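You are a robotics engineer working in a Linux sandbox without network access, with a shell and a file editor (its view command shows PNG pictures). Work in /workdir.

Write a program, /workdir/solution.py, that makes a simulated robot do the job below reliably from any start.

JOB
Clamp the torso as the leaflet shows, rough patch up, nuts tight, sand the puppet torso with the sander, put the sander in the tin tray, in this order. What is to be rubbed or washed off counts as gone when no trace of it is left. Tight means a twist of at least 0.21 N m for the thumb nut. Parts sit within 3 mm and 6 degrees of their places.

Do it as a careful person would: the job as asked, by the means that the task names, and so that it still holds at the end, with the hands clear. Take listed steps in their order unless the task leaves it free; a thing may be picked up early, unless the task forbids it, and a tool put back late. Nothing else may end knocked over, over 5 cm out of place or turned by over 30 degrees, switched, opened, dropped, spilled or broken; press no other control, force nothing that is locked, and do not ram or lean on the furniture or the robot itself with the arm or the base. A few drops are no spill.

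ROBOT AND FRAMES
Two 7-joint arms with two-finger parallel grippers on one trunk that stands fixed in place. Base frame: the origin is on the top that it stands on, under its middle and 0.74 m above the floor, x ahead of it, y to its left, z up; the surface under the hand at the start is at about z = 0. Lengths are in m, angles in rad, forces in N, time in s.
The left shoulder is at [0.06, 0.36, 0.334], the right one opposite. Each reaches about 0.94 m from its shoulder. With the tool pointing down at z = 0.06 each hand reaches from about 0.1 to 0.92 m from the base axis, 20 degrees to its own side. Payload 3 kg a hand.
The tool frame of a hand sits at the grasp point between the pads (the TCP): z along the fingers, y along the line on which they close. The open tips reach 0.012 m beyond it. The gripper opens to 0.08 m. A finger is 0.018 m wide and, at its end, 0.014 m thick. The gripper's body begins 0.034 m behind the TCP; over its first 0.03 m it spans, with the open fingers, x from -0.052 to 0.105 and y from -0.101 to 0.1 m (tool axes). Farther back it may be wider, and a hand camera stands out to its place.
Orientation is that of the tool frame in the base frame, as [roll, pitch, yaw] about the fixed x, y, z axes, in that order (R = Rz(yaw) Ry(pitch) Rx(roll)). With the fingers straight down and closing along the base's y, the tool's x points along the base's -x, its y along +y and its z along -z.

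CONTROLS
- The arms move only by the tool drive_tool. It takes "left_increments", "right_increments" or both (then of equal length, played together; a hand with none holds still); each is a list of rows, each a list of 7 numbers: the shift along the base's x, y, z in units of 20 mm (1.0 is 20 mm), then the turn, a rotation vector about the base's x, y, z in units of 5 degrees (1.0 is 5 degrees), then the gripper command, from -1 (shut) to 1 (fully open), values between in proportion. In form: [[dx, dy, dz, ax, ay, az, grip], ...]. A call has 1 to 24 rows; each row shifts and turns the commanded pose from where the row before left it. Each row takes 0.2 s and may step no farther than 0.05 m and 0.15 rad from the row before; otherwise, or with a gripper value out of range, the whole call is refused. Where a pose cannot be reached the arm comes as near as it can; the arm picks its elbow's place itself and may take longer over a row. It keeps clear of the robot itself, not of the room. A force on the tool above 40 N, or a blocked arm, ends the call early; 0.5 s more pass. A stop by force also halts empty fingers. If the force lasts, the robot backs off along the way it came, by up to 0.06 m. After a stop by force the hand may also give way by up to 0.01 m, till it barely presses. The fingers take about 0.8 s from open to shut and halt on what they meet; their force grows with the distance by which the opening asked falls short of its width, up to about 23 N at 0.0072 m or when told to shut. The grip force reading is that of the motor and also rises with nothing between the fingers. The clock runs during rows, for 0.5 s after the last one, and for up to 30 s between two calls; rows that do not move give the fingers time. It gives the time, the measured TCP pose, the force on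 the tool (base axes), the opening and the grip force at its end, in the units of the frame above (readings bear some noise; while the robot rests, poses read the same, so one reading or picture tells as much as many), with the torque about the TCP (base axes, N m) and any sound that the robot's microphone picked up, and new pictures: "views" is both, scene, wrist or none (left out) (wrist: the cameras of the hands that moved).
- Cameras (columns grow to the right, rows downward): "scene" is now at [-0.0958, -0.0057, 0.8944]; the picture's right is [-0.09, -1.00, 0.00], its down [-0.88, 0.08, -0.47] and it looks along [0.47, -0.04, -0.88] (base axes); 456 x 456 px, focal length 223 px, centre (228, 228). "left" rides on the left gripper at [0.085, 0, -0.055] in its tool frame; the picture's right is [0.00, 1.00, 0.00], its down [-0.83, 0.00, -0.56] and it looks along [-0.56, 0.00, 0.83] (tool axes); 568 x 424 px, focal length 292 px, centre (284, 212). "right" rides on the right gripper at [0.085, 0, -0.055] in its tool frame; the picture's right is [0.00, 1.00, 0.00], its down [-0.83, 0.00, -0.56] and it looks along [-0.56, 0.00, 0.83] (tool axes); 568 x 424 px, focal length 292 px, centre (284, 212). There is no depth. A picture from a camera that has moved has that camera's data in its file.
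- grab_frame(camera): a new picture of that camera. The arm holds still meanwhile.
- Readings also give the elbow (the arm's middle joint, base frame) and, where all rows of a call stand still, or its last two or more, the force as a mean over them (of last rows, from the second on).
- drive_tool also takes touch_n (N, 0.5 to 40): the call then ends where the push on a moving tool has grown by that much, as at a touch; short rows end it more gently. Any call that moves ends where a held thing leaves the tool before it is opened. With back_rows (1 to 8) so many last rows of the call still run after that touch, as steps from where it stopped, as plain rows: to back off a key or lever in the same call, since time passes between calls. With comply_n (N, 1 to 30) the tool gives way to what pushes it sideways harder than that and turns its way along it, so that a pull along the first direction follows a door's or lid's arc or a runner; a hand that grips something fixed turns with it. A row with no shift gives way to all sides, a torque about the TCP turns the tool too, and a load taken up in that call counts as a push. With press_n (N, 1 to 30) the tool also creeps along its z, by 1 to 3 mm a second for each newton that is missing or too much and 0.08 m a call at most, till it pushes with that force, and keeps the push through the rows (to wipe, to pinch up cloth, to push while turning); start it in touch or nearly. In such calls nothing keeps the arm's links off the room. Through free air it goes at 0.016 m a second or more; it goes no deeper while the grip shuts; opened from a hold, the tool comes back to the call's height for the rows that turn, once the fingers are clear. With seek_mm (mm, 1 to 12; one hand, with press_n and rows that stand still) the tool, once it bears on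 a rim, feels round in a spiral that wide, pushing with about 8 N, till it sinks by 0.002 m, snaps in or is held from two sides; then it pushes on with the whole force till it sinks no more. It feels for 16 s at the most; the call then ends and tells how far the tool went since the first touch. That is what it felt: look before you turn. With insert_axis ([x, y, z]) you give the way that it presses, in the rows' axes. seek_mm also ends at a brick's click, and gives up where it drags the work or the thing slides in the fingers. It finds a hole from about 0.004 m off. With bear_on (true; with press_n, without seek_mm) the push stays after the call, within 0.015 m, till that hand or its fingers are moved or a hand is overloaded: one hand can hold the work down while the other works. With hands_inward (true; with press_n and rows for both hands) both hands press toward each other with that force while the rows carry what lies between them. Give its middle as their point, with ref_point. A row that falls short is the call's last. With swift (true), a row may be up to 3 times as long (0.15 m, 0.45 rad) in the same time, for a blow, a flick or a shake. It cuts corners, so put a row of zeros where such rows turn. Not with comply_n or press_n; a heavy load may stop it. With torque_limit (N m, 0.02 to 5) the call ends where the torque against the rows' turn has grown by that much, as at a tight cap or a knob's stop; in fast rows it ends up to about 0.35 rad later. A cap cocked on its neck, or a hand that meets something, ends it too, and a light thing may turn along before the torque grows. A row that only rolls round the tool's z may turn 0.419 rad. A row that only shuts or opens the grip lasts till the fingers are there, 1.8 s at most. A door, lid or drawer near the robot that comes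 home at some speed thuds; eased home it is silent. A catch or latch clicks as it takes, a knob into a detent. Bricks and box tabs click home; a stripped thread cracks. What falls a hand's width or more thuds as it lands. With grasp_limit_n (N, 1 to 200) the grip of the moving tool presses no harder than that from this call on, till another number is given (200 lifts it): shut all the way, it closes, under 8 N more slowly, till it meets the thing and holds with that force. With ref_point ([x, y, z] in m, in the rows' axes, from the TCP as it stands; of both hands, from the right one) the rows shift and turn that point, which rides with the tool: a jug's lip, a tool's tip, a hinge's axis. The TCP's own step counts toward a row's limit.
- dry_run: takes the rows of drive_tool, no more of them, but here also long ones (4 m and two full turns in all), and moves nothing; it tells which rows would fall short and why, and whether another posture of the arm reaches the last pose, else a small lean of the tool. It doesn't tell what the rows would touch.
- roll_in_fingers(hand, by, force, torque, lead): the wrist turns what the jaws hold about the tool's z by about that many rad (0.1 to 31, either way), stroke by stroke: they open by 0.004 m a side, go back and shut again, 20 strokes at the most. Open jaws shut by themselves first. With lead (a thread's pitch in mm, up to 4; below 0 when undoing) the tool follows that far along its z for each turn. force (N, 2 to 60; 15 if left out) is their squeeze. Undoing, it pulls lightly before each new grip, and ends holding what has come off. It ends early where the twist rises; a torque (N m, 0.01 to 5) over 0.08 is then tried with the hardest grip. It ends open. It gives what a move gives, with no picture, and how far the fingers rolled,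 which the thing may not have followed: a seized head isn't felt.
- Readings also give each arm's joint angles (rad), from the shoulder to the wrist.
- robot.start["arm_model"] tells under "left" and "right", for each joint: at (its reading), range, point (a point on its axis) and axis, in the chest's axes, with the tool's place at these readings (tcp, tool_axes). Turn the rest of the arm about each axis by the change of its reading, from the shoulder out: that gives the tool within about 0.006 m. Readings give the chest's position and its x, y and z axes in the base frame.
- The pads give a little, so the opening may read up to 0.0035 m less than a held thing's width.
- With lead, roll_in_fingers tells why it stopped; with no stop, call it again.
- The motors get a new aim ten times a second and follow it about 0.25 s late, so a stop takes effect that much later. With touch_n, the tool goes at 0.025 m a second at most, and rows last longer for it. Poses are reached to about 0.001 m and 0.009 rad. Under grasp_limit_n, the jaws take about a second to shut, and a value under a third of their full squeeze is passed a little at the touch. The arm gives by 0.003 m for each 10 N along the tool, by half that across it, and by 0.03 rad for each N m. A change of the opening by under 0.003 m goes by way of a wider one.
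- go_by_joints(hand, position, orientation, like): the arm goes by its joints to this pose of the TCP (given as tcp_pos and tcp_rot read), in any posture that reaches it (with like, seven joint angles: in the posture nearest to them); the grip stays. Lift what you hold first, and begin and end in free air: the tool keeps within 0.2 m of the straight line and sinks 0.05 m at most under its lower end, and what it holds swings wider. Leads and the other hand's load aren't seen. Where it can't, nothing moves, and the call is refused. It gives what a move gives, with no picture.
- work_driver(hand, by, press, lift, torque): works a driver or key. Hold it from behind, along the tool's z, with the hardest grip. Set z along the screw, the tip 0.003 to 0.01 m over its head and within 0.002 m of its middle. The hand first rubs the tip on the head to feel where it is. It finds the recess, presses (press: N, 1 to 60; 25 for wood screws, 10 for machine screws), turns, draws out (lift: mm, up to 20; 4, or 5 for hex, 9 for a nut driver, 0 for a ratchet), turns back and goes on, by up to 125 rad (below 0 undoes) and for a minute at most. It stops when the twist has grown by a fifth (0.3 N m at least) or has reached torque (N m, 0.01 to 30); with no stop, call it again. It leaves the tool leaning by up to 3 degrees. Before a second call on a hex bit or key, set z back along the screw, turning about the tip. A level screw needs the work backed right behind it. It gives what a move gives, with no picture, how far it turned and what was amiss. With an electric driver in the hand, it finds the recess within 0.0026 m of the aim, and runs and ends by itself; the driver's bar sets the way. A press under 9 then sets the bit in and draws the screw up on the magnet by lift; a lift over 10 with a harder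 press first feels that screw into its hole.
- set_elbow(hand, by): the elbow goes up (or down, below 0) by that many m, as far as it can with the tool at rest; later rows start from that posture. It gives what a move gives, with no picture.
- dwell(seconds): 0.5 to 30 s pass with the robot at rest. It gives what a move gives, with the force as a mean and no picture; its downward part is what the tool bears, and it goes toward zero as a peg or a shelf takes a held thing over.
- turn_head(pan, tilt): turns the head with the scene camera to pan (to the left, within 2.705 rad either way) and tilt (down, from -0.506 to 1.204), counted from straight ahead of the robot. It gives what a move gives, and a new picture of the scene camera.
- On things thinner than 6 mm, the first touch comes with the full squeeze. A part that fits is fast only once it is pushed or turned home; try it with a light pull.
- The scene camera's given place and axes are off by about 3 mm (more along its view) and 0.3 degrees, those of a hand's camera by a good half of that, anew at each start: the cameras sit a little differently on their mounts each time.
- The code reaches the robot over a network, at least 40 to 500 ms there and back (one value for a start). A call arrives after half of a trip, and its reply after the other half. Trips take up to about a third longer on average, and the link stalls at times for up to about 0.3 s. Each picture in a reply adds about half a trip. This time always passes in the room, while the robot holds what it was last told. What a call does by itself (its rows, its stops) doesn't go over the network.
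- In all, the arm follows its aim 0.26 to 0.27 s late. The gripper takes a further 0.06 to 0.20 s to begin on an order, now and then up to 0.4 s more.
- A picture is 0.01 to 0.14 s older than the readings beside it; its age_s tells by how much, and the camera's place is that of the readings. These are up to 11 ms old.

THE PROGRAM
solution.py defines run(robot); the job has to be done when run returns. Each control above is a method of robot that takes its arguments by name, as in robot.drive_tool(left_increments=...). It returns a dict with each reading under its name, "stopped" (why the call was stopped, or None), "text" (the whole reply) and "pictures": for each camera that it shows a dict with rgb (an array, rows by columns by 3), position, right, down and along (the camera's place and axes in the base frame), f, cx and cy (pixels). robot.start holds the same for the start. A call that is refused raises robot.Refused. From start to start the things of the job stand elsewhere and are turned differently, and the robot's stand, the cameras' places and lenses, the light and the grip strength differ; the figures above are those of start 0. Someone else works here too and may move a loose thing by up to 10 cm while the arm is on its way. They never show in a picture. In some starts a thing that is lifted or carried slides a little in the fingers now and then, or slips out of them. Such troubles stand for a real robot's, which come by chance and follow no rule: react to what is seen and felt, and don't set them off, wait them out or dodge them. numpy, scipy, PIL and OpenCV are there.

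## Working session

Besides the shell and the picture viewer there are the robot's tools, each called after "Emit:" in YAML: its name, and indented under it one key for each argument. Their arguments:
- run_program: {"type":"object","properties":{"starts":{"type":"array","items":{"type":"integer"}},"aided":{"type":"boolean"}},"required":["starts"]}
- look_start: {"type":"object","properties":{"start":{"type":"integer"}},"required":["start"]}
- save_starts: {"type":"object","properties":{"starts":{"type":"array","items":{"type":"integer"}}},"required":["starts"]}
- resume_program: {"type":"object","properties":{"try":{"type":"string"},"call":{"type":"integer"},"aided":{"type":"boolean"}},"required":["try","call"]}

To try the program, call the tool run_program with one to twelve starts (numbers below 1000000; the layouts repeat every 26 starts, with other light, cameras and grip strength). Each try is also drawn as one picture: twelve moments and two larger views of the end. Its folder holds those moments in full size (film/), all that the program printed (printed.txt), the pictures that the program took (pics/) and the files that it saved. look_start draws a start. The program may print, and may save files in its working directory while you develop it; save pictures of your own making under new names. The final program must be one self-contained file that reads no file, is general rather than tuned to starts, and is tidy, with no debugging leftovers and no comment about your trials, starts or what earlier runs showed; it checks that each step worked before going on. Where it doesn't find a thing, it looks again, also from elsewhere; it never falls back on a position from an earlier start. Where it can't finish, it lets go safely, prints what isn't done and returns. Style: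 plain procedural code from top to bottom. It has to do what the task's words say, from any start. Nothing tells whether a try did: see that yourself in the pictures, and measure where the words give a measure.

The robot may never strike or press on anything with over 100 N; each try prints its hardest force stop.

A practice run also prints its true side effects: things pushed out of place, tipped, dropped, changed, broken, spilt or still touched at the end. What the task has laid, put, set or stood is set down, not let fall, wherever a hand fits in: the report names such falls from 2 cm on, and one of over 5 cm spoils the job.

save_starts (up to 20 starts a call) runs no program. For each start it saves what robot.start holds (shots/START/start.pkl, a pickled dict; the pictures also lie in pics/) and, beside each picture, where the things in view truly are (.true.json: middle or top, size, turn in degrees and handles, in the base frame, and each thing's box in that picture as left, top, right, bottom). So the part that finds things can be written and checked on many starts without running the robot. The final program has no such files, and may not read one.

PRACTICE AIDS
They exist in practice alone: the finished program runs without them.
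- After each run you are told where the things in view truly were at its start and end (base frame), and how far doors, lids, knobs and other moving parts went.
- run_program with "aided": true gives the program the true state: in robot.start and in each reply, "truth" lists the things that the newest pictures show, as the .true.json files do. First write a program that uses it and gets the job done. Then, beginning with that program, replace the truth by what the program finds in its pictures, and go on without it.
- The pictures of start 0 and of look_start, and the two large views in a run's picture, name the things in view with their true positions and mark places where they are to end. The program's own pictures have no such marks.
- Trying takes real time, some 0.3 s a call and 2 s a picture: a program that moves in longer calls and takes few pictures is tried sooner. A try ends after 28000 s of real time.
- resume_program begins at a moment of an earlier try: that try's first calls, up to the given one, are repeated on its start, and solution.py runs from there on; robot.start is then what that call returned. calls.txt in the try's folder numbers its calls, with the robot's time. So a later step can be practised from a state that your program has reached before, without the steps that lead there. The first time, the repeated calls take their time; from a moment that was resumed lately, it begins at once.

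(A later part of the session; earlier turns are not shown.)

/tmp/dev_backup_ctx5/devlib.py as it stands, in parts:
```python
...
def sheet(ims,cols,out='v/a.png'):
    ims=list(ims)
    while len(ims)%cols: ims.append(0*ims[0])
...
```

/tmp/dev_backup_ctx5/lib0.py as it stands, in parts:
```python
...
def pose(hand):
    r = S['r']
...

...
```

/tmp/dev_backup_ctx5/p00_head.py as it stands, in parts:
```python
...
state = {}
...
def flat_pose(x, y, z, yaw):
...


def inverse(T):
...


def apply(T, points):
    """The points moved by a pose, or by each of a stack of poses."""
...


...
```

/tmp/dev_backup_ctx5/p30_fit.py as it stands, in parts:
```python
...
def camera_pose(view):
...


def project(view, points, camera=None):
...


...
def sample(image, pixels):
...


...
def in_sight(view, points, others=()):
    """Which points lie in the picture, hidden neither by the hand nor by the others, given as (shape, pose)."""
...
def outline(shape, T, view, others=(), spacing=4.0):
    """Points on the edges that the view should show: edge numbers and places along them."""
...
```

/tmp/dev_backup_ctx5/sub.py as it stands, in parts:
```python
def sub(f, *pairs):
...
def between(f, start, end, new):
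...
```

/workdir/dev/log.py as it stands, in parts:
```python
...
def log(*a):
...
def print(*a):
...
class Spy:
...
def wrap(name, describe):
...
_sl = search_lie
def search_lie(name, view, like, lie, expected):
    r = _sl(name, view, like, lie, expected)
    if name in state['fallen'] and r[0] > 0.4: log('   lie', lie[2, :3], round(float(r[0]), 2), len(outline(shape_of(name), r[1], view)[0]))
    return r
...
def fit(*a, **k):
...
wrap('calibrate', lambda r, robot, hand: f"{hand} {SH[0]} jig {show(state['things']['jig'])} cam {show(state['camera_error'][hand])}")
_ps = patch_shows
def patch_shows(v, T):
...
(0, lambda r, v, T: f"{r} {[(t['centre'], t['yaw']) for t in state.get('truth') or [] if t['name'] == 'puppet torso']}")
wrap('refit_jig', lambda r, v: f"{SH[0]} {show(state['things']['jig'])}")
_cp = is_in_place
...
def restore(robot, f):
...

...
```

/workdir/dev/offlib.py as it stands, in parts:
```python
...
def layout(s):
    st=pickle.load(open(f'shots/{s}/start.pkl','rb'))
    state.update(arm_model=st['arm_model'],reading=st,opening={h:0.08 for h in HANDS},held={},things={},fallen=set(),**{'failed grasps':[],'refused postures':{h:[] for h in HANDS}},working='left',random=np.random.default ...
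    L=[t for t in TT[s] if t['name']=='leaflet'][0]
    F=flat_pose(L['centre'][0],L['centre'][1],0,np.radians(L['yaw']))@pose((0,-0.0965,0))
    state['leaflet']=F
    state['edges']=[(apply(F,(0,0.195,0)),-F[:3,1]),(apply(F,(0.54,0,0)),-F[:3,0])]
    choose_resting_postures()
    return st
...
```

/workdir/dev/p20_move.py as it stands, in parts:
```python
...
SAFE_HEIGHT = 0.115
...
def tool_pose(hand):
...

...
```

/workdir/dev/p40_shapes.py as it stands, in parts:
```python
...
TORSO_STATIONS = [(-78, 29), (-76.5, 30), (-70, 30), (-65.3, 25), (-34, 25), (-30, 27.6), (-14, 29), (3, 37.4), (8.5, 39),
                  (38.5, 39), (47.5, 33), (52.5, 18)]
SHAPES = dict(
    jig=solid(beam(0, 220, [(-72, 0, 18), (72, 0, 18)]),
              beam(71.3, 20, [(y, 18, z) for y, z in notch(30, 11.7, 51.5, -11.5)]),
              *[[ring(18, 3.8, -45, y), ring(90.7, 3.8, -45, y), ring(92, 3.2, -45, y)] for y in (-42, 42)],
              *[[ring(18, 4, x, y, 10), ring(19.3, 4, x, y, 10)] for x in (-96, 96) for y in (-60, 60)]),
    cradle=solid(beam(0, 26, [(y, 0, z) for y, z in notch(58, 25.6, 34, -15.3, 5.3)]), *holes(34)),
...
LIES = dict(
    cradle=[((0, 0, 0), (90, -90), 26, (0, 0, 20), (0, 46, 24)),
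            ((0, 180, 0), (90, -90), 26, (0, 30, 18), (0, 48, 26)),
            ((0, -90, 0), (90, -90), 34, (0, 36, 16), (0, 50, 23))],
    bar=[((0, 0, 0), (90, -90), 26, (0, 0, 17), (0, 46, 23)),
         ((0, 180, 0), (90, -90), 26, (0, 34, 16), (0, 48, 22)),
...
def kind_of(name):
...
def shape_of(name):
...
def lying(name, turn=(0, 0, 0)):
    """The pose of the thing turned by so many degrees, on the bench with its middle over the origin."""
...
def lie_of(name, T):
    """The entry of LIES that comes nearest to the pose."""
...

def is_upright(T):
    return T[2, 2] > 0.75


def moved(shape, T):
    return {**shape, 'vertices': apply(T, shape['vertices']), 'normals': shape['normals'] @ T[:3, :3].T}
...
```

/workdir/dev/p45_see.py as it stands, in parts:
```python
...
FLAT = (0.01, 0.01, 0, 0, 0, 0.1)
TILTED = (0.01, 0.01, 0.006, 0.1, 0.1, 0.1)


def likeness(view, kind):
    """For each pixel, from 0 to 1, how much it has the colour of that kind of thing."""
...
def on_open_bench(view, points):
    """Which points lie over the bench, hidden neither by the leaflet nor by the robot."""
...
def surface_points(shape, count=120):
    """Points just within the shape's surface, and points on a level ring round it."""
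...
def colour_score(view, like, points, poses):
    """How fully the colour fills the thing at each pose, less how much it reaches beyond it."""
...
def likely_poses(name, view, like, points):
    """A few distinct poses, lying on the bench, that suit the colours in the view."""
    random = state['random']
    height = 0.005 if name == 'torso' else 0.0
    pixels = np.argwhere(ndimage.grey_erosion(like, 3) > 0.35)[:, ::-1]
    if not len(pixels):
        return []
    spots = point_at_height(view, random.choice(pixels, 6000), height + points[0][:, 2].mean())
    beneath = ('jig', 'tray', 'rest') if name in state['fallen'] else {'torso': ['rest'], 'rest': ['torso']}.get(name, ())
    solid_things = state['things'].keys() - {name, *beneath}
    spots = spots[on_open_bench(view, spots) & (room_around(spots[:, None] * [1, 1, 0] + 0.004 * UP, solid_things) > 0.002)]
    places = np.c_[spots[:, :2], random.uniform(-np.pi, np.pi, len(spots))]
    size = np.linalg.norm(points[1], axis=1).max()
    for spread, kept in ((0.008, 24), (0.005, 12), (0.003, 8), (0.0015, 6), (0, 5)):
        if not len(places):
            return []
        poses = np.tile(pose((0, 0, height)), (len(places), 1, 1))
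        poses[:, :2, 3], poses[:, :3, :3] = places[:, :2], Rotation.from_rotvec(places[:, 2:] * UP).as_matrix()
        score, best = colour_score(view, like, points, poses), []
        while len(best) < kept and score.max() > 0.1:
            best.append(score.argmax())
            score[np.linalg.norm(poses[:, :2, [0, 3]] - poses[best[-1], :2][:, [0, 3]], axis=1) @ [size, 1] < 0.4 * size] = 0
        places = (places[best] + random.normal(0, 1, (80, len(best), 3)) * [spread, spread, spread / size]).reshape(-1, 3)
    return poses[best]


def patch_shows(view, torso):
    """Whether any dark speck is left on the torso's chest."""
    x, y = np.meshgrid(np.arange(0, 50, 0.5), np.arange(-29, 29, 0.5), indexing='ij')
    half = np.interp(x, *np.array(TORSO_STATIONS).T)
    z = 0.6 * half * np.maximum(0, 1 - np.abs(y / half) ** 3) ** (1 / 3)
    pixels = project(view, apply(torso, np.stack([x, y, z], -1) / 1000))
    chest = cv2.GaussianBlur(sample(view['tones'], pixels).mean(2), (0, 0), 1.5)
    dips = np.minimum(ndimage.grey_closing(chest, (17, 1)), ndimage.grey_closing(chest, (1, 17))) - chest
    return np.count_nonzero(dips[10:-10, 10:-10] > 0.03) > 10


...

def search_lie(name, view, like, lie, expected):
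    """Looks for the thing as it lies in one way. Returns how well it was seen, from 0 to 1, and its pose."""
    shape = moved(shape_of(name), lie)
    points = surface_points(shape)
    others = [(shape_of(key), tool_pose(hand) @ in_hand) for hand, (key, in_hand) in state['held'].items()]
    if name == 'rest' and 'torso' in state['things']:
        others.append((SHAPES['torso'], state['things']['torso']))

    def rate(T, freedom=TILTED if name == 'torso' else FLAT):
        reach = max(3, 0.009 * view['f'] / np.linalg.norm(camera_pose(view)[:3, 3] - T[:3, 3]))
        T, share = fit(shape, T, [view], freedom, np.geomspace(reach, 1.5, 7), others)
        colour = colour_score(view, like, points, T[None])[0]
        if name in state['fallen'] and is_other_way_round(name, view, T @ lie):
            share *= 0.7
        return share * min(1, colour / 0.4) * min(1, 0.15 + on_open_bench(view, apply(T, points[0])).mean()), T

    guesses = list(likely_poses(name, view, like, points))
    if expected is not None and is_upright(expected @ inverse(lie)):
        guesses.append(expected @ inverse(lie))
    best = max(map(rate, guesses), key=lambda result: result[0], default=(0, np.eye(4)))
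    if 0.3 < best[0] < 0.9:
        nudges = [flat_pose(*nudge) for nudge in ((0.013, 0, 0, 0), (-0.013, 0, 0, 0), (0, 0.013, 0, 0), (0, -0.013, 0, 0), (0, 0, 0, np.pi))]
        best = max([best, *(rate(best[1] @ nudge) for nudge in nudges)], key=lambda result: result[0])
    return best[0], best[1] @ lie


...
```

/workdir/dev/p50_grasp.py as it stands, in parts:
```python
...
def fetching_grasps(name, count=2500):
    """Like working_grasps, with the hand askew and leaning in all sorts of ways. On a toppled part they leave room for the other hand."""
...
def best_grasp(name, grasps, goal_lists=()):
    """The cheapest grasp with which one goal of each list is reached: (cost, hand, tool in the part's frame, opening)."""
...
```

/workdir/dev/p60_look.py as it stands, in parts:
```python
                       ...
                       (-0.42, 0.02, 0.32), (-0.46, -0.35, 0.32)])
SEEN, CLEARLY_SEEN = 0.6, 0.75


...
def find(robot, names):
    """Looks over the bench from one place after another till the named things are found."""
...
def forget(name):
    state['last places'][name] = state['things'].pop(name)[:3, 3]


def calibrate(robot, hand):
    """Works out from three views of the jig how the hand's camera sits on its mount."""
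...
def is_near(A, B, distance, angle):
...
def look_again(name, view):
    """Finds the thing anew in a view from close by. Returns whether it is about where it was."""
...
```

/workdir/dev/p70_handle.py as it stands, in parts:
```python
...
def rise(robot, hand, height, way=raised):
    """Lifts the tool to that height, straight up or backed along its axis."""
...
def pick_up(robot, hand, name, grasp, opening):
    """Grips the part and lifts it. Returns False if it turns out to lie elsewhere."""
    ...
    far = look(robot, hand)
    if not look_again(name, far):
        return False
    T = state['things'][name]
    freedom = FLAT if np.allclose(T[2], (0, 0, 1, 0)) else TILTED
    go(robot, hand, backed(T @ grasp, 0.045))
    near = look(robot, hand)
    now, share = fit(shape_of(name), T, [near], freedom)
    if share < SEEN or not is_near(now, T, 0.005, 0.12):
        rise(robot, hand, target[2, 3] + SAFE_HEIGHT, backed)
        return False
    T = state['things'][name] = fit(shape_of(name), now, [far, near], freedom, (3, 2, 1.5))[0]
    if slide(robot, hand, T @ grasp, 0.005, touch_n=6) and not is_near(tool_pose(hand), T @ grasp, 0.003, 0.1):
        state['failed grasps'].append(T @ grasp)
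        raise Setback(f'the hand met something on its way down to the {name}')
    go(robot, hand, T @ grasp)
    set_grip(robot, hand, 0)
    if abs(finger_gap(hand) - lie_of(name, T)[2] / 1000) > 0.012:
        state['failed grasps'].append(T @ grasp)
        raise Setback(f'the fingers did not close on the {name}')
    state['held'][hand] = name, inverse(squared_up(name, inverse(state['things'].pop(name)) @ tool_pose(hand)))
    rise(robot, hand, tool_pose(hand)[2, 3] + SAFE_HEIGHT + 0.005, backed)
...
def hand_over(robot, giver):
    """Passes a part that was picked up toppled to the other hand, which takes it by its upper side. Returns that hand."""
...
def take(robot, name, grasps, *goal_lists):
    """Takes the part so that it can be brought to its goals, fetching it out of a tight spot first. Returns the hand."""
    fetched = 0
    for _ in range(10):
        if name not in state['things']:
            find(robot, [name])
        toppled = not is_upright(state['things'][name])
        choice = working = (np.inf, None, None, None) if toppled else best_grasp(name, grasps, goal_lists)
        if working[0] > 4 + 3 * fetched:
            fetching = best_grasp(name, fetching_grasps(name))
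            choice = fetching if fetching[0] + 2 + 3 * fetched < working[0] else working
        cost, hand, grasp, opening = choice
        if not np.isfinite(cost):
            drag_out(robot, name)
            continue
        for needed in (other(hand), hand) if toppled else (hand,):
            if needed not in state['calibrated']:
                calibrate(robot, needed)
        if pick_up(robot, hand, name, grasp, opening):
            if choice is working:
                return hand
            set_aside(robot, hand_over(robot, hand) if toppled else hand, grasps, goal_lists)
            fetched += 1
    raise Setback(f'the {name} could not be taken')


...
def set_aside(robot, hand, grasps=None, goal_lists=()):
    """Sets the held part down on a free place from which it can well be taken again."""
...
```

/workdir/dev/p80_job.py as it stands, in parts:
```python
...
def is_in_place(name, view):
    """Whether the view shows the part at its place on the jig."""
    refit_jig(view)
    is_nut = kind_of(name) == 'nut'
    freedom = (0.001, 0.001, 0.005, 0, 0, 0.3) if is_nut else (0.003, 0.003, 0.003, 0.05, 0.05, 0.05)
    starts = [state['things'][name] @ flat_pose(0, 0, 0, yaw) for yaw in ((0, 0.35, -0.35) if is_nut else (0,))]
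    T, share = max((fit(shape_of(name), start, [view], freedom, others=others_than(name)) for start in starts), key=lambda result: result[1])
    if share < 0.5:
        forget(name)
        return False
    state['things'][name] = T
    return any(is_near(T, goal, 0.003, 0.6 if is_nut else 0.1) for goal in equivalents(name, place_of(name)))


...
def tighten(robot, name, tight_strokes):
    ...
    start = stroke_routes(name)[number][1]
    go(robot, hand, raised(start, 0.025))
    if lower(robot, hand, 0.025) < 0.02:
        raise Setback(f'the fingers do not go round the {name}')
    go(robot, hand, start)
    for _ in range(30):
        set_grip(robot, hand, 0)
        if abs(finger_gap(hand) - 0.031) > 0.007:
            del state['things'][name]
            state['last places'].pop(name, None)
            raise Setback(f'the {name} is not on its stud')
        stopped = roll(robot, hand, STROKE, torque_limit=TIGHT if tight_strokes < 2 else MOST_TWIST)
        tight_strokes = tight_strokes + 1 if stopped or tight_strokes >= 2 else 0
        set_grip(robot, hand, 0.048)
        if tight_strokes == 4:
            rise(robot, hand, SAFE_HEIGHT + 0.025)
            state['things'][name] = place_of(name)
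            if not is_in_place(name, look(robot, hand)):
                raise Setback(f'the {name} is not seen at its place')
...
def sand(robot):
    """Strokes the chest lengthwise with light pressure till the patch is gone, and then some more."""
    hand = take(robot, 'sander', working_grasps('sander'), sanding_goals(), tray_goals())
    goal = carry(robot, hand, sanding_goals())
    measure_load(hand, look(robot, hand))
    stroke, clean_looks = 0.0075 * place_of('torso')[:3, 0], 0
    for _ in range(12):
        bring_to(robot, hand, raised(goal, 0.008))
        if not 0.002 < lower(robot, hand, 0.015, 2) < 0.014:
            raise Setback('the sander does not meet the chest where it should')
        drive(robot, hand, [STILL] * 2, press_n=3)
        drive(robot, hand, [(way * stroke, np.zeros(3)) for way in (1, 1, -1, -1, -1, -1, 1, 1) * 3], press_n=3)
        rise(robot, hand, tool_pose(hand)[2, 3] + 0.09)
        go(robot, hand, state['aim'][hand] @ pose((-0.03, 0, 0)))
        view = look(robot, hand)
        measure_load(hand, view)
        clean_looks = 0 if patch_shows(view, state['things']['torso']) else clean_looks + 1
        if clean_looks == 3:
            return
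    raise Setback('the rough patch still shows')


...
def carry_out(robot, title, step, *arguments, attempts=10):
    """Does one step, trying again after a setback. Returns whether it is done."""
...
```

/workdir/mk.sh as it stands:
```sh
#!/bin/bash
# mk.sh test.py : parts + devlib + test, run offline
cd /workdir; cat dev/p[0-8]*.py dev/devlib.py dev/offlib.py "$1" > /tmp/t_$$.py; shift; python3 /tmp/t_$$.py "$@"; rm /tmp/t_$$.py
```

Emit:
resume_program:
  try: "052_start0"
  call: 344
  aided: true

```text
start 0: the program ran to its end; ended at 1343 s after 381 calls; force stops 0; side effects: none; picture: runs/053_start0/film.png
truly, at the start (base frame, m): waist cradle middle [0.262, 0.109, 0.017], turned -71.0 degrees; puppet torso middle [0.419, 0.271, 0.031], turned -96.0 degrees; clamp bar middle [0.151, -0.12, 0.013], turned 132.0 degrees; thumb nut middle [0.195, 0.037, 0.009], turned -43.0 degrees; thumb nut middle [0.197, -0.289, 0.009], turned 11.0 degrees; sander middle [0.24, -0.214, 0.016], turned 145.0 degrees; jig tray top [0.386, -0.406, 0.004], turned -67.0 degrees; leaflet middle [0.623, -0.128, 0.133], turned -98.0 degrees; tin tray middle [0.386, -0.406, 0.009], turned -67.0 degrees; torso rest middle [0.419, 0.272, 0.014], turned -96.0 degrees
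truly, at the end (base frame, m): waist cradle middle [0.41, 0.125, 0.017], turned -120.0 degrees; puppet torso middle [0.185, 0.032, 0.023], turned -154.0 degrees; clamp bar middle [0.589, 0.307, 0.013], turned -85.0 degrees; thumb nut middle [0.274, 0.196, 0.009], turned -29.0 degrees; thumb nut middle [0.197, -0.289, 0.009], turned 11.0 degrees; sander middle [0.536, 0.192, 0.016], turned -12.0 degrees; jig tray top [0.386, -0.406, 0.004], turned -67.0 degrees
solution.py:1752: RuntimeWarning: invalid value encountered in arccos
  return f"err {(c - t['centre']) * 1000} yaw {np.degrees(yaw_of(T)):.0f}/{t['yaw']} tilt {np.degrees(np.arccos(min(1, T[2, 2]))):.0f}/{t['tilt']}"
```

```bash
cd /workdir; sed -i 's/np.arccos(min(1, T\[2, 2\]))/np.arccos(np.clip(T[2, 2], -1, 1))/' dev/log.py; grep -v "go_by\|drive" runs/053_start0/log.txt | grep -v "best_grasp .* n=[1-6] " | cut -c1-160 | awk '/\] v0/{v=$2; next} {print v, $0}' | sed 's/  */ /g'
```

```text
 [0] ===== find t 603.6 cpu 1
v001 [4] lie [0. 0. 1.] 0.52 47
v001 [4] lie [-0. 0. -1.] 0.89 63
v001 [4] lie [1. 0. 0.] 0.6 45
v001 [4] lie [0. 1. 0.] 0.49 47
v001 [4] search sander 0.89 [228.2 144.3 31.5] r[175.2 41.4 -0. ] 
v001 [4] ===== upright cradle t 608.7 cpu 3
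v002 [7] lie [0. 0. 1.] 0.55 121
v002 [7] lie [-0. 0. -1.] 0.71 91
v002 [7] lie [1. 0. 0.] 0.97 98
v002 [7] search cradle 0.97 [314.9 153.5 13. ] r[-110.4 -29.6 -110.4] 
v002 [7] handing_costs 0.0
v002 [7] best_grasp cradle n=2500 cost 1.4 right
v003 [12] lie [1. 0. 0.] 0.95 116
v003 [12] search cradle 0.95 [314.9 153.3 13. ] r[-110.3 -29.8 -110.3] err [ 0.6 -0.1 0. ] yaw -150/-150.0 tilt 90/90
v005 [21] load cradle True 2 1.0 moved [ 0. -0.4 -0.4] r[-0.4 0.2 -0. ] err [ 0.5 -1. 0.1] yaw -27/78.0 tilt 90/90
v005 [21] handing_costs 0.2
v006 [25] load cradle True 2 1.0 moved [-0.3 0.3 -0.1] r[-0.3 -0. 0.1] err [ 0.9 -0.9 0.8] yaw -62/-63.0 tilt 80/80
v007 [41] load cradle True 2 1.0 moved [1.3 0.2 0.4] r[-0. 0.4 0.1] err [-0.6 0.3 -0.7] yaw -99/-99.0 tilt 1/0
v008 [50] lie [0. 0. 1.] 0.99 160
v008 [50] lie [-0. 0. -1.] 0.75 103
v008 [50] search cradle 0.99 [421.3 95.1 0. ] r[ -0. -0. -98.9] err [-0.7 0.1 0. ] yaw -99/-99.0 tilt 0/0
v010 [59] load cradle True 2 0.99 moved [0.3 0.1 0.1] r[ 0.1 -0.1 0.2] err [-1.1 -0.2 0.3] yaw -99/-99.0 tilt 0/0
v011 [62] load cradle True 2 1.0 moved [ 0.5 0.2 -0.3] r[ 0. -0.1 -0. ] err [-0.3 0.2 0.2] yaw -120/-120.0 tilt 0/0
v011 [66] ===== upright torso t 729.5 cpu 32
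v012 [71] lie [0. 0. 1.] 0.61 109
v012 [71] lie [ 0. 0. -1.] 0.87 108
v012 [71] search torso 0.87 [178.2 110.1 25. ] r[ -93.4 -149.9 1.5] 
v012 [71] handing_costs 2.2
v012 [71] best_grasp torso n=2500 cost 3.2 left
v013 [76] lie [ 0. 0. -1.] 0.45 124
v013 [76] search torso 0.45 [178.4 109.4 26.7] r[ 90.8 143. 30.1] err [-0.6 -0.6 -2.3] yaw 116/116.0 tilt 158/153
v014 [80] lie [0. 0. 1.] 0.63 108
v014 [80] lie [ 0. 0. -1.] 0.91 107
v014 [80] search torso 0.91 [178.2 109.9 26.5] r[ -94.3 -150.8 -3.2] 
v014 [80] handing_costs 2.2
v014 [80] best_grasp torso n=2500 cost 3.2 right
v015 [90] lie [ 0. 0. -1.] 0.95 154
v015 [90] search torso 0.95 [179.3 109.1 29.3] r[ 89.9 140.7 36.2] err [ 0.3 -0.9 0.3] yaw 116/116.0 tilt 154/153
v015 [90] handing_costs 2.2
v015 [90] best_grasp torso n=2500 cost 6.2 left
v016 [103] lie [ 0. 0. -1.] 0.93 151
v016 [103] search torso 0.93 [178.2 109.4 29.9] r[ 89.5 140. 37.1] err [-0.8 -0.6 0.9] yaw 116/116.0 tilt 153/153
v018 [112] load torso True 93 0.82 moved [-4. -1.3 0.9] r[ 7.2 -4.5 4. ] err [-0.9 -0.7 1.1] yaw 128/128.0 tilt 153/153
v018 [112] handing_costs 3.2
v019 [118] load torso True 51 0.91 moved [ 1.6 -0.2 -0.1] r[ 0.5 -0.1 -0. ] err [-0.8 2.1 -0. ] yaw -20/-21.0 tilt 87/88
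v020 [138] load torso True 51 0.98 moved [ 2.6 0.2 -1.6] r[0.3 0.3 0.2] err [ 0.7 -0.8 0.9] yaw -22/-22.0 tilt 0/0
v021 [147] lie [0. 0. 1.] 0.92 185
v021 [147] lie [ 0. 0. -1.] 0.64 184
v021 [147] search torso 0.92 [196.2 37.7 22.9] r[ -0.7 -3.9 -22. ] err [ 0.2 -0.3 -0.1] yaw -22/-22.0 tilt 4/4
v023 [156] load torso True 2 0.97 moved [ 0.3 0. -0.2] r[-0.2 -0.1 -0.2] err [-0.5 0.1 0.7] yaw -22/-22.0 tilt 4/4
v024 [161] load torso True 51 0.92 moved [ 0.7 0.9 -0.1] r[0.3 0. 0.1] err [1.3 0.1 0.8] yaw -154/-154.0 tilt 0/0
v024 [165] ===== upright sander t 941.8 cpu 96
v025 [170] lie [0. 0. 1.] 0.44 48
v025 [170] lie [-0. 0. -1.] 0.97 63
v025 [170] lie [1. 0. 0.] 0.65 46
v025 [170] lie [0. 1. 0.] 0.43 47
v025 [170] search sander 0.97 [227.4 144.7 31.5] r[174.2 45.1 -0. ] 
v025 [170] handing_costs 0.0
v025 [170] best_grasp sander n=2500 cost 1.5 right
v026 [175] lie [0. 0. 1.] 0.43 69
v026 [175] lie [-0. 0. -1.] 0.8 92
v026 [175] lie [1. 0. 0.] 0.48 72
v026 [175] lie [0. 1. 0.] 0.49 78
v026 [175] search sander 0.8 [228. 143.8 31.5] r[174.1 45.6 -0. ] err [ 1. -1.2 -0.3] yaw 29/29.0 tilt 180/180
v028 [184] load sander True 51 1.0 moved [ 1.8 -0.7 -0.7] r[ 3.1 -5.1 1.4] err [ 3.5 -2.5 2.6] yaw 26/28.0 tilt 174/179
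v028 [184] handing_costs 0.6
v029 [190] load sander True 51 1.0 moved [-3.5 1.2 0.4] r[-0.9 5. -1.3] err [ 0.1 -1. 0.6] yaw 175/174.0 tilt 81/81
v030 [209] load sander True 2 1.0 moved [-1.5 -0.2 -2.1] r[0.6 0.8 0.9] err [-1.7 -0.2 0.7] yaw 107/108.0 tilt 1/0
v031 [217] lie [0. 0. 1.] 1.0 83
v031 [217] lie [-0. 0. -1.] 0.5 103
v031 [217] lie [1. 0. 0.] 0.5 81
v031 [217] lie [0. 1. 0.] 0.63 80
v031 [217] search sander 1.0 [182. -96.7 0. ] r[ 0. 0. -71.6] err [-2. 0.3 -0.2] yaw -72/108.0 tilt 0/0
v033 [226] load sander True 2 0.97 moved [-0.9 -0.1 -0.4] r[ 0.2 1.5 -0.2] err [-3.2 -0.7 0.7] yaw 109/108.0 tilt 2/0
v034 [231] load sander True 51 1.0 moved [ 2.7 1.2 -0.4] r[-0.2 -1.5 0.3] err [-1.3 0.6 0.1] yaw -13/-13.0 tilt 1/2
v034 [235] ===== upright first nut t 1075.5 cpu 128
v035 [239] lie [0. 0. 1.] 0.9 30
v035 [239] lie [-0. 0. -1.] 0.84 46
v035 [239] lie [1. 0. 0.] 0.69 31
v035 [239] search first nut 0.84 [535.6 292. 17.1] r[-142.6 109.8 0. ] 
v035 [239] handing_costs 4.9
v035 [239] best_grasp first nut n=2500 cost 5.6 left
v036 [245] lie [0. 0. 1.] 0.75 52
v036 [245] lie [-0. 0. -1.] 0.95 81
v036 [245] lie [1. 0. 0.] 0.53 62
v036 [245] search first nut 0.95 [535.8 291.8 17.1] r[-178.3 24.6 0. ] err [-1.2 -0.2 -0.5] yaw -16/135.0 tilt nan/180
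v038 [254] load first nut True 15 0.99 moved [ 0. 0. -0.] r[-0. -0. -0.] err [-0.7 0.2 -0.2] yaw -75/135.0 tilt 179/179
v038 [254] handing_costs 4.9
v039 [261] load first nut True 15 0.99 moved [ 0. 0. -0.] r[-0. -0. -0.] err [ 0. 0.8 -0.3] yaw -2/179.0 tilt 89/90
v040 [280] load first nut True 15 0.88 moved [ 0. -0. 0.] r[ 0. -0. 0.] err [-0.2 0.1 -0.7] yaw -167/-18.0 tilt 0/1
v041 [289] lie [0. 0. 1.] 0.96 58
v041 [289] lie [-0. 0. -1.] 0.41 84
v041 [289] lie [1. 0. 0.] 0.41 60
v041 [289] search first nut 0.96 [303.6 116.9 0. ] r[ 0. 0. -49.1] err [ 0.6 -0.1 -0.5] yaw -49/-18.0 tilt 0/0
v043 [298] load first nut True 15 0.93 moved [ 0. -0. 0.] r[-0. 0. -0.] err [-0.6 -0.3 -0.4] yaw -167/-18.0 tilt 0/0
v044 [301] load first nut True 15 0.97 moved [ 0. -0. 0.] r[-0. 0. -0.] err [ 0.3 -0.1 -0.5] yaw -178/-29.0 tilt 0/0
v044 [305] ===== upright bar t 1208.4 cpu 161
v045 [309] lie [0. 0. 1.] 0.95 107
v045 [309] lie [-0. 0. -1.] 0.89 101
v045 [309] lie [1. 0. 0.] 0.84 106
v045 [309] search bar 0.95 [ 383.2 -247.8 0. ] r[ 0. 0. 51.8] 
v046 [314] lie [0. 0. 1.] 0.7 136
v046 [314] lie [-0. 0. -1.] 0.85 126
v046 [314] lie [1. 0. 0.] 0.57 127
v046 [314] search bar 0.85 [ 383.3 -247.9 26.1] r[161.9 78.7 -0. ] err [ 1.3 -0.9 0. ] yaw 52/52.0 tilt 180/180
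v046 [314] handing_costs 0.0
v046 [314] best_grasp bar n=2500 cost 0.9 right
v047 [318] lie [0. 0. 1.] 0.79 123
v047 [318] lie [-0. 0. -1.] 0.82 123
v047 [318] lie [1. 0. 0.] 0.64 117
v047 [318] search bar 0.82 [ 383.5 -248.1 26.1] r[161.9 78.7 -0. ] err [ 1.5 -1.1 0. ] yaw 52/52.0 tilt 180/180
v049 [327] load bar True 2 0.94 moved [-0.1 0.2 -0.6] r[ 0.7 -0.3 0.2] err [ 0.8 -0.6 -1. ] yaw 54/54.0 tilt 179/178
v049 [327] handing_costs 0.0
v050 [333] load bar True 2 1.0 moved [ 0.7 0.9 -1. ] r[-0.2 -0.2 0.2] err [ 1.3 0.1 -0.2] yaw -3/-3.0 tilt 96/96
v051 [352] load bar True 2 1.0 moved [-0.2 0.1 0.4] r[-1.3 -0. -0.4] err [ 0.2 -0. -0.6] yaw -98/-98.0 tilt 1/1
v052 [361] lie [0. 0. 1.] 0.98 139
v052 [361] lie [-0. 0. -1.] 0.55 127
v052 [361] lie [1. 0. 0.] 0.68 124
v052 [361] search bar 0.98 [511.5 417.2 0. ] r[ -0. -0. -98.4] err [-1.5 0.2 0. ] yaw -98/-98.0 tilt 0/0
v054 [370] load bar True 2 1.0 moved [0.2 0.1 0. ] r[ 0.2 -0.4 -0.1] err [-0.3 -0.2 -0.1] yaw -98/-98.0 tilt 1/0
v055 [373] load bar True 2 1.0 moved [ 0.7 -0.5 0.1] r[ 0. -0.1 0.1] err [-0.3 0.8 -0.1] yaw -85/-85.0 tilt 0/1
v055 [377] ===== end t 1336.1 cpu 190
```

```bash
cd /workdir; cat > dev/t42.py <<'EOF'
import re,sys
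np.set_printoptions(precision=2,suppress=True)
def level_of(name,T): return T@inverse(lying(name,lie_of(name,T)[0]))
def scores(name,v,T):
    F=level_of(name,T); out=[]
    for lie in LIES[kind_of(name)][:3]:
        s=moved(shape_of(name),lying(name,lie[0]))
        yaws=(0,0.35,-0.35) if 'nut' in name else (0,np.pi) if lie[0][1]==-90 else (0,)
        out.append(max(fit(s,F@flat_pose(0,0,0,y),[v],FLAT,(8,5,3,2,1.5))[1] for y in yaws))
    return np.array(out)
for kind in sys.argv[1].split(','):
  for d in sorted(glob.glob('runs/050_start*'))[:9]+['runs/053_start0']:
    L=open(d+'/log.txt').read()
    for m in list(re.finditer(r'\] (v\d+) (left|right)\n(?:.* lie .*\n)*\[\d+\] search ((?:\w+ )?%s) .*err.*tilt (\S+)\n.*go_by.*\n\[\d+\] (v\d+) '%kind,L))[:3]:
        name=m[3]; vn=restore(f'{d}/{m[5]}.pkl'); T=state['things'][name]; sn=scores(name,vn,T)
        vf=restore(f'{d}/{m[1]}.pkl'); sf=scores(name,vf,T)
        print(d[5:],name,m[4],'far',sf,'near',sn,flush=True)
EOF
./mk.sh dev/t42.py cradle,bar > /tmp/o1 & ./mk.sh dev/t42.py nut > /tmp/o2; wait; cat /tmp/o1 /tmp/o2
```

```text
050_start13 cradle 0/0 far [1.   0.85 0.27] near [1.   0.67 0.27]
050_start14 cradle 0/0 far [0.95 0.73 0.38] near [0.98 0.6  0.26]
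050_start15 cradle 0/0 far [1.   0.68 0.28] near [1.   0.63 0.26]
050_start16 cradle 0/0 far [0.99 0.74 0.31] near [0.99 0.61 0.25]
050_start17 cradle 0/0 far [0.94 0.8  0.33] near [0.99 0.79 0.31]
050_start18 cradle 0/0 far [1.   0.71 0.34] near [0.1  0.14 0.15]
050_start18 cradle 0/0 far [1.   0.7  0.38] near [1.   0.63 0.27]
050_start19 cradle 0/0 far [1.   0.68 0.3 ] near [1.   0.62 0.25]
050_start20 cradle 0/0 far [1.   0.93 0.4 ] near [1.   0.8  0.33]
050_start21 cradle 0/0 far [1.   0.66 0.37] near [1.   0.59 0.28]
053_start0 cradle 90/90 far [0.33 0.34 0.95] near [0.29 0.34 0.9 ]
053_start0 cradle 0/0 far [0.99 0.75 0.32] near [0.94 0.61 0.29]
050_start13 bar 0/0 far [0.99 0.58 0.71] near [1.   0.68 0.71]
050_start13 bar 0/0 far [0.96 0.5  0.66] near [0.98 0.43 0.58]
050_start15 bar 0/0 far [1.   0.75 0.77] near [0.95 0.58 0.65]
050_start15 bar 0/0 far [0.99 0.54 0.66] near [1.   0.49 0.64]
050_start16 bar 0/0 far [0.99 0.52 0.66] near [1.   0.47 0.63]
050_start17 bar 0/0 far [1.   0.53 0.68] near [1.   0.48 0.65]
050_start18 bar 0/0 far [1.   0.53 0.64] near [0.97 0.51 0.65]
050_start19 bar 0/0 far [0.85 0.63 0.7 ] near [0.79 0.51 0.6 ]
050_start19 bar 0/0 far [0.96 0.53 0.65] near [0.98 0.48 0.65]
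050_start20 bar 0/0 far [1.   0.54 0.65] near [0.94 0.49 0.66]
050_start21 bar 0/0 far [0.7  0.5  0.59] near [0.75 0.51 0.55]
050_start21 bar 0/0 far [0.88 0.49 0.63] near [0.94 0.45 0.64]
053_start0 bar 180/180 far [0.82 0.83 0.7 ] near [0.58 0.78 0.47]
053_start0 bar 0/0 far [0.97 0.55 0.68] near [0.99 0.49 0.65]
050_start13 first nut 0/0 far [0.96 0.44 0.35] near [0.98 0.43 0.25]
050_start13 first nut 0/0 far [0.98 0.46 0.36] near [0.96 0.38 0.25]
050_start13 second nut 0/0 far [1.   0.44 0.38] near [0.95 0.38 0.24]
050_start15 first nut 0/0 far [0.98 0.36 0.45] near [0.96 0.36 0.26]
050_start15 second nut 0/0 far [1.   0.43 0.35] near [0.88 0.39 0.3 ]
050_start16 first nut 0/0 far [0.91 0.4  0.33] near [0.17 0.12 0.19]
050_start16 first nut 0/0 far [0.83 0.47 0.47] near [0.8  0.44 0.33]
050_start16 first nut 0/0 far [0.98 0.47 0.39] near [0.93 0.31 0.27]
050_start17 first nut 0/0 far [0.91 0.43 0.41] near [0.96 0.34 0.21]
050_start17 second nut 0/0 far [0.98 0.38 0.4 ] near [0.96 0.32 0.38]
050_start18 first nut 0/0 far [0.93 0.38 0.43] near [0.93 0.36 0.46]
050_start18 second nut 0/0 far [1.   0.37 0.33] near [0.96 0.4  0.32]
050_start18 second nut 0/0 far [0.98 0.33 0.36] near [0.8  0.37 0.29]
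050_start19 first nut 0/0 far [0.91 0.36 0.26] near [0.93 0.33 0.23]
050_start19 second nut 0/0 far [0.85 0.38 0.29] near [0.85 0.37 0.3 ]
050_start20 first nut 0/0 far [0.98 0.4  0.56] near [0.77 0.44 0.4 ]
050_start20 first nut 0/0 far [1.   0.38 0.44] near [0.85 0.37 0.32]
050_start20 second nut 0/0 far [1.   0.56 0.36] near [0.9  0.32 0.39]
050_start21 first nut 0/0 far [0.95 0.43 0.35] near [0.85 0.35 0.31]
050_start21 second nut 0/0 far [0.92 0.4  0.43] near [0.87 0.39 0.36]
053_start0 first nut nan/180 far [0.57 0.94 0.51] near [0.51 0.84 0.3 ]
053_start0 first nut 0/0 far [0.93 0.4  0.32] near [0.77 0.36 0.25]
```

```bash
cd /workdir; cat > dev/t43.py <<'EOF'
import re,sys
def count(view,torso):
    x, y = np.meshgrid(np.arange(0, 50, 0.5), np.arange(-29, 29, 0.5), indexing='ij')
    half = np.interp(x, *np.array(TORSO_STATIONS).T)
    z = 0.6 * half * np.maximum(0, 1 - np.abs(y / half) ** 3) ** (1 / 3)
    P=apply(torso, np.stack([x, y, z], -1).reshape(-1,3) / 1000).reshape(*x.shape,3)
    pixels = project(view, P)
    chest = cv2.GaussianBlur(sample(view['tones'], pixels).mean(2), (0, 0), 1.5)
    dips = np.minimum(ndimage.grey_closing(chest, (17, 1)), ndimage.grey_closing(chest, (1, 17))) - chest
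    return np.count_nonzero(dips[10:-10, 10:-10] > 0.03), in_sight(view,P[5:-5:10,5:-5:10].reshape(-1,3)).all(), cv2.resize(sample(view['rgb'],pixels),None,fx=1,fy=1)
ims=[]
for d in sorted(glob.glob('runs/050_start*'))+['runs/053_start0']:
    out=[]
    for f in sorted(glob.glob(d+'/v0[0-4]*.pkl'))[:(24 if '053' in d else 40)]:
        v=restore(f); t=[t for t in v['truth'] or [] if t['name']=='puppet torso']
        if not t or t[0]['centre'][2]>0.06 or (t[0]['tilt']>10 and '053' not in d): continue
        if any(n in ('first nut','second nut') for n,_ in state['held'].values()): break
        if state['held']: continue
        T=flat_pose(*t[0]['centre'],np.radians(t[0]['yaw'])); c,ok,im=count(v,T); dist=np.linalg.norm(camera_pose(v)[:3,3]-T[:3,3])
        if ok and dist<0.5: out.append(f"{dist*100:.0f}:{c}{'J' if T[2,3]>0.045 else ''}{'U' if t[0]['tilt']>90 else ''}"); ims.append(im)
    print(d[5:],*out,flush=True)
sheet(ims[::2][:60],10)
EOF
./mk.sh dev/t43.py
```

```text
050_start13 18:629J 16:857J
050_start14
050_start15 18:816J 16:910J
050_start16 40:339 43:209 22:604 15:732 18:585J 16:724J 28:419J 23:631J 23:661J 23:757J
050_start17 41:408 21:665 15:742 18:636J 16:850J 23:459J 23:566J 23:545J
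050_start18 45:532 41:371 22:870 15:950 18:836J 16:829J
050_start19 40:372 38:340 22:674 15:712 18:597J 16:785J
050_start20 41:745 22:972 15:999 18:814J 16:896J
050_start21 40:276 21:543 15:550 18:523J 16:718J
050_start22 41:629 22:732 15:677 18:763J 16:765J
050_start23 39:733 43:536 24:973 21:938 15:850 18:870J 23:870J 23:839J 23:872J
050_start24 40:772 22:1026 16:971 18:841J 16:920J
053_start0 33:0U 29:0U 35:0U 33:0U 33:0U 23:29U 25:5U 18:121U 21:768 15:666
```

View /workdir/v/a.png

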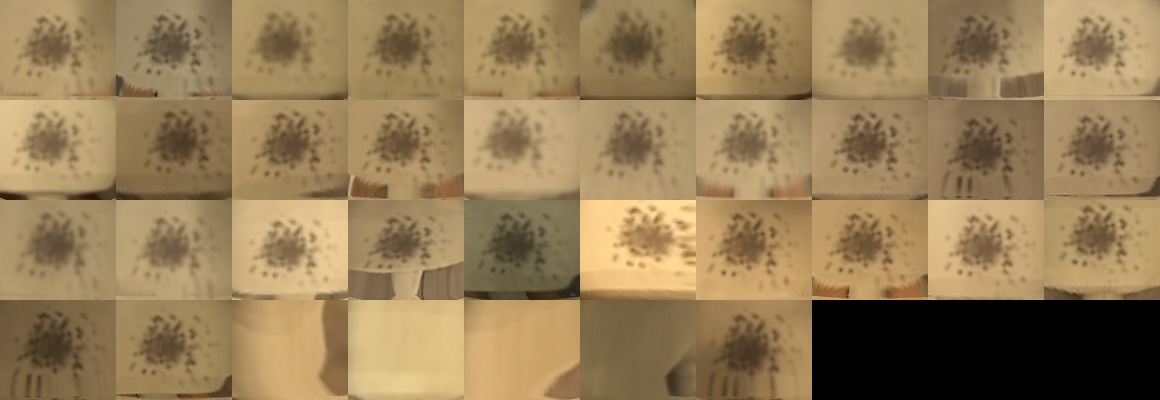

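```bash
cd /workdir; cat > /tmp/e6.py <<'EOF'
exec(open('dev/sub.py').read())
s=open('dev/p45_see.py').read(); s=s[:s.index('def patch_shows')]+'''def chest_points(torso, step=0.5):
    x, y = np.meshgrid(np.arange(0, 50, step), np.arange(-29, 29, step), indexing='ij')
    half = np.interp(x, *np.array(TORSO_STATIONS).T)
    z = 0.6 * half * np.maximum(0, 1 - np.abs(y / half) ** 3) ** (1 / 3)
    return apply(torso, np.stack([x, y, z], -1) / 1000)


def rough_area(view, torso):
    """The area of the dark specks on the torso's chest, in square millimetres."""
    chest = cv2.GaussianBlur(sample(view['tones'], project(view, chest_points(torso))).mean(2), (0, 0), 1.5)
    dips = np.minimum(ndimage.grey_closing(chest, (17, 1)), ndimage.grey_closing(chest, (1, 17))) - chest
    return np.count_nonzero(dips[10:-10, 10:-10] > 0.03) / 4


def sole_redness(view, sander):
    """How red the view is where it should show the sander's paper."""
    points = apply(sander, [(x, y, 0.0007) for x in np.linspace(-0.0205, 0.0205, 9) for y in np.linspace(-0.034, 0.034, 15)])
    points = points[in_sight(view, points, [(SHAPES['sander'], sander)])]
    return (sample(view['tones'], project(view, points)) @ [1, -2, 1]).mean() if len(points) else -0.1


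def is_other_way_round(name, view, T):
    """The sander and the torso keep their outlines when turned over, but the paper and the patch give it away."""
    if name == 'sander':
        return sole_redness(view, T) < sole_redness(view, T @ pose((0, 0, 0.0315)) @ TURNED_OVER)
    if name != 'torso' or abs(T[2, 2]) < 0.7:
        return False
    face_up = T if T[2, 2] > 0 else T @ TURNED_OVER
    if in_sight(view, chest_points(face_up, 5)[2:-1, 2:-1].reshape(-1, 3)).all():
        return (rough_area(view, face_up) > 40) != (T[2, 2] > 0)
    return name not in state['things'] or state['things'][name][2, 2] * T[2, 2] < 0


def search_lie(name, view, like, lie, freedom, hints):
    """Looks for the thing as it lies in one way. Returns how well it was seen, from 0 to 1, and its pose."""
    shape = moved(shape_of(name), lie)
    points = surface_points(shape)
    others = [(shape_of(key), tool_pose(hand) @ in_hand) for hand, (key, in_hand) in state['held'].items()]
    if name == 'rest' and 'torso' in state['things']:
        others.append((SHAPES['torso'], state['things']['torso']))

    def rate(T):
        reach = max(3, 0.009 * view['f'] / np.linalg.norm(camera_pose(view)[:3, 3] - T[:3, 3]))
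        T, share = fit(shape, T, [view], freedom, np.geomspace(reach, 1.5, 7), others)
        if name in state['disturbed'] and is_other_way_round(name, view, T @ lie):
            share *= 0.7
        colour = colour_score(view, like, points, T[None])[0]
        return share * min(1, colour / 0.4) * min(1, 0.15 + on_open_bench(view, apply(T, points[0])).mean()), T

    best = max(map(rate, [*likely_poses(name, view, like, points), *hints]), key=lambda result: result[0], default=(0, np.eye(4)))
    if 0.3 < best[0] < 0.9:
        nudges = [flat_pose(*nudge) for nudge in ((0.013, 0, 0, 0), (-0.013, 0, 0, 0), (0, 0.013, 0, 0), (0, -0.013, 0, 0), (0, 0, 0, np.pi))]
        best = max([best, *(rate(best[1] @ nudge) for nudge in nudges)], key=lambda result: result[0])
    return best[0], best[1] @ lie


def search(name, view, expected=None):
    """Looks for the thing anywhere in the view. Returns how well it was seen, from 0 to 1, and its pose.

    A part that has been disturbed is looked for in all its lies, and then also aslant on top of something.
    """
    like = likeness(view, kind_of(name))
    if name not in state['disturbed']:
        upright, freedom = (lying(name), TILTED) if name == 'torso' else (np.eye(4), FLAT)
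        return search_lie(name, view, like, upright, freedom, [] if expected is None else [expected @ inverse(upright)])
    if name == 'sander':
        like = np.maximum(like, likeness(view, 'paper'))
    hints = [] if expected is None else [expected @ inverse(lying(name, lie_of(name, expected)[0]))]
    for freedom in (TILTED,) if name == 'torso' else (FLAT, TILTED):
        found = [search_lie(name, view, like, lying(name, lie[0]), freedom, hints) for lie in LIES[kind_of(name)]]
        best = max(found, key=lambda result: result[0])
        if best[0] > CLEARLY_SEEN:
            break
    return best
'''
s=s.replace("TILTED = (0.01, 0.01, 0.006, 0.1, 0.1, 0.1)\n", "TILTED = (0.01, 0.01, 0.006, 0.1, 0.1, 0.1)\nSEEN, CLEARLY_SEEN = 0.6, 0.75\nTURNED_OVER = pose(turn=(np.pi, 0, 0))\n")
open('dev/p45_see.py','w').write(s)
sub('dev/p60_look.py', ("SEEN, CLEARLY_SEEN = 0.6, 0.75\n", ""),
("""    state['last places'][name] = state['things'].pop(name)[:3, 3]
""", """    state['last places'][name] = state['things'].pop(name)[:3, 3]
    if kind_of(name) in LIES:
        state['disturbed'].add(name)
"""))
sub('dev/p40_shapes.py', ('''def is_upright(T):
    return T[2, 2] > 0.75


''', ''))
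sub('dev/p70_handle.py',
("toppled = not is_upright(state['things'][name])", "toppled = any(lie_of(name, state['things'][name])[0])"),
("""    if share < SEEN or not is_near(now, T, 0.005, 0.12):
        rise(robot, hand, target[2, 3] + SAFE_HEIGHT, backed)
        return False
""", """    if share < SEEN or not is_near(now, T, 0.005, 0.12):
        forget(name)
    if name not in state['things'] or name in state['disturbed'] and not look_again(name, near):
        rise(robot, hand, target[2, 3] + SAFE_HEIGHT, backed)
        return False
"""))
sub('dev/p80_job.py',
("0 if patch_shows(view, state['things']['torso']) else", "0 if rough_area(view, state['things']['torso']) > 2.5 else"),
("""    if share < 0.5:
        forget(name)
        return False
    state['things'][name] = T
""", """    if share < 0.5 or is_other_way_round(name, view, T):
        forget(name)
        return False
    state['things'][name] = T
"""),
("""            del state['things'][name]
            state['last places'].pop(name, None)
""", """            forget(name)
            del state['last places'][name]
"""))
between('dev/log.py', "_ps = patch_shows", "wrap('refit_jig'", """_ps = rough_area
def rough_area(v, T):
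    r = _ps(v, T)
    if T[2, 3] > 0.045: log('rough_area', r, [(t['centre'], t['yaw']) for t in state.get('truth') or [] if t['name'] == 'puppet torso'])
    return r
""")
sub('dev/log.py', ("def search_lie(name, view, like, lie, expected):\n    r = _sl(name, view, like, lie, expected)", "def search_lie(name, view, like, lie, freedom, hints):\n    r = _sl(name, view, like, lie, freedom, hints)"),
("len(outline(shape_of(name), r[1], view)[0]))", "'T' * (freedom == TILTED))"))
EOF
python3 /tmp/e6.py; sed -i "s/'fallen'/'disturbed'/g; s/fallen=set/disturbed=set/" dev/p*.py dev/log.py dev/offlib.py dev/topple.py; ls runs/050_start13/state*; ls runs/050_start17/state* | head -20; cat > dev/r9.py <<'EOF'
def run(robot):
    robot = Spy(robot)
    restore(robot, '/workdir/runs/050_start17/state18.pk')
    def upright(robot, n):
        for _ in range(3):
            if n not in state['things']: find(robot, [n])
            if not any(lie_of(n, state['things'][n])[0]): break
            grasps = fetching_grasps(n); cost, hand, grasp, opening = best_grasp(n, grasps)
            if pick_up(robot, hand, n, grasp, opening): set_aside(robot, hand_over(robot, hand)); return
    try:
        for n, k in (('cradle', 1), ('bar', 2), ('sander', 2), ('sander', 3), ('first nut', 2), ('torso', 2)):
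            carry_out(robot, f'topple {n} {k}', topple, n, k, attempts=2)
            carry_out(robot, f'upright {n}', upright, n, attempts=2)
        carry_out(robot, 'end', park_both)
    except Exception: print(traceback.format_exc())
EOF
grep -m3 "=====" runs/050_start17/log.txt runs/050_start13/log.txt; grep -m1 "calibrate" runs/050_start17/log.txt runs/050_start13/log.txt
```

```text
runs/050_start13/state0.pk
runs/050_start13/state109.pk
runs/050_start13/state14.pk
runs/050_start13/state178.pk
runs/050_start13/state306.pk
runs/050_start13/state413.pk
runs/050_start13/state439.pk
runs/050_start13/state466.pk
runs/050_start13/state470.pk
runs/050_start13/state556.pk
runs/050_start13/state57.pk
runs/050_start13/state596.pk
runs/050_start13/state600.pk
runs/050_start17/state0.pk
runs/050_start17/state101.pk
runs/050_start17/state135.pk
runs/050_start17/state258.pk
runs/050_start17/state29.pk
runs/050_start17/state367.pk
runs/050_start17/state399.pk
runs/050_start17/state425.pk
runs/050_start17/state429.pk
runs/050_start17/state483.pk
runs/050_start17/state493.pk
runs/050_start17/state497.pk
runs/050_start17/state70.pk
runs/050_start17/log.txt:[0] ===== find the things t 0.0 cpu 1
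runs/050_start17/log.txt:[29] ===== put the cradle on the studs t 61.6 cpu 19
runs/050_start17/log.txt:[70] ===== lay the torso in the cradle t 124.4 cpu 24
runs/050_start13/log.txt:[0] ===== find the things t 0.0 cpu 1
runs/050_start13/log.txt:[14] ===== put the cradle on the studs t 21.2 cpu 14
runs/050_start13/log.txt:[57] ===== lay the torso in the cradle t 94.9 cpu 19
runs/050_start17/log.txt:[39] calibrate right 0.85 jig [286.3 -92.4   0. ] r[  0.    0.  -54.3] cam [-0.4 -1.  -0.5] r[-0.2 -0.1 -0. ]
runs/050_start13/log.txt:[31] calibrate right 0.85 jig [ 349.6 -124.8    0. ] r[ -0.   -0.  -99.4] cam [-2.1 -0.1 -2.2] r[-0.2  0.1  0. ]
```

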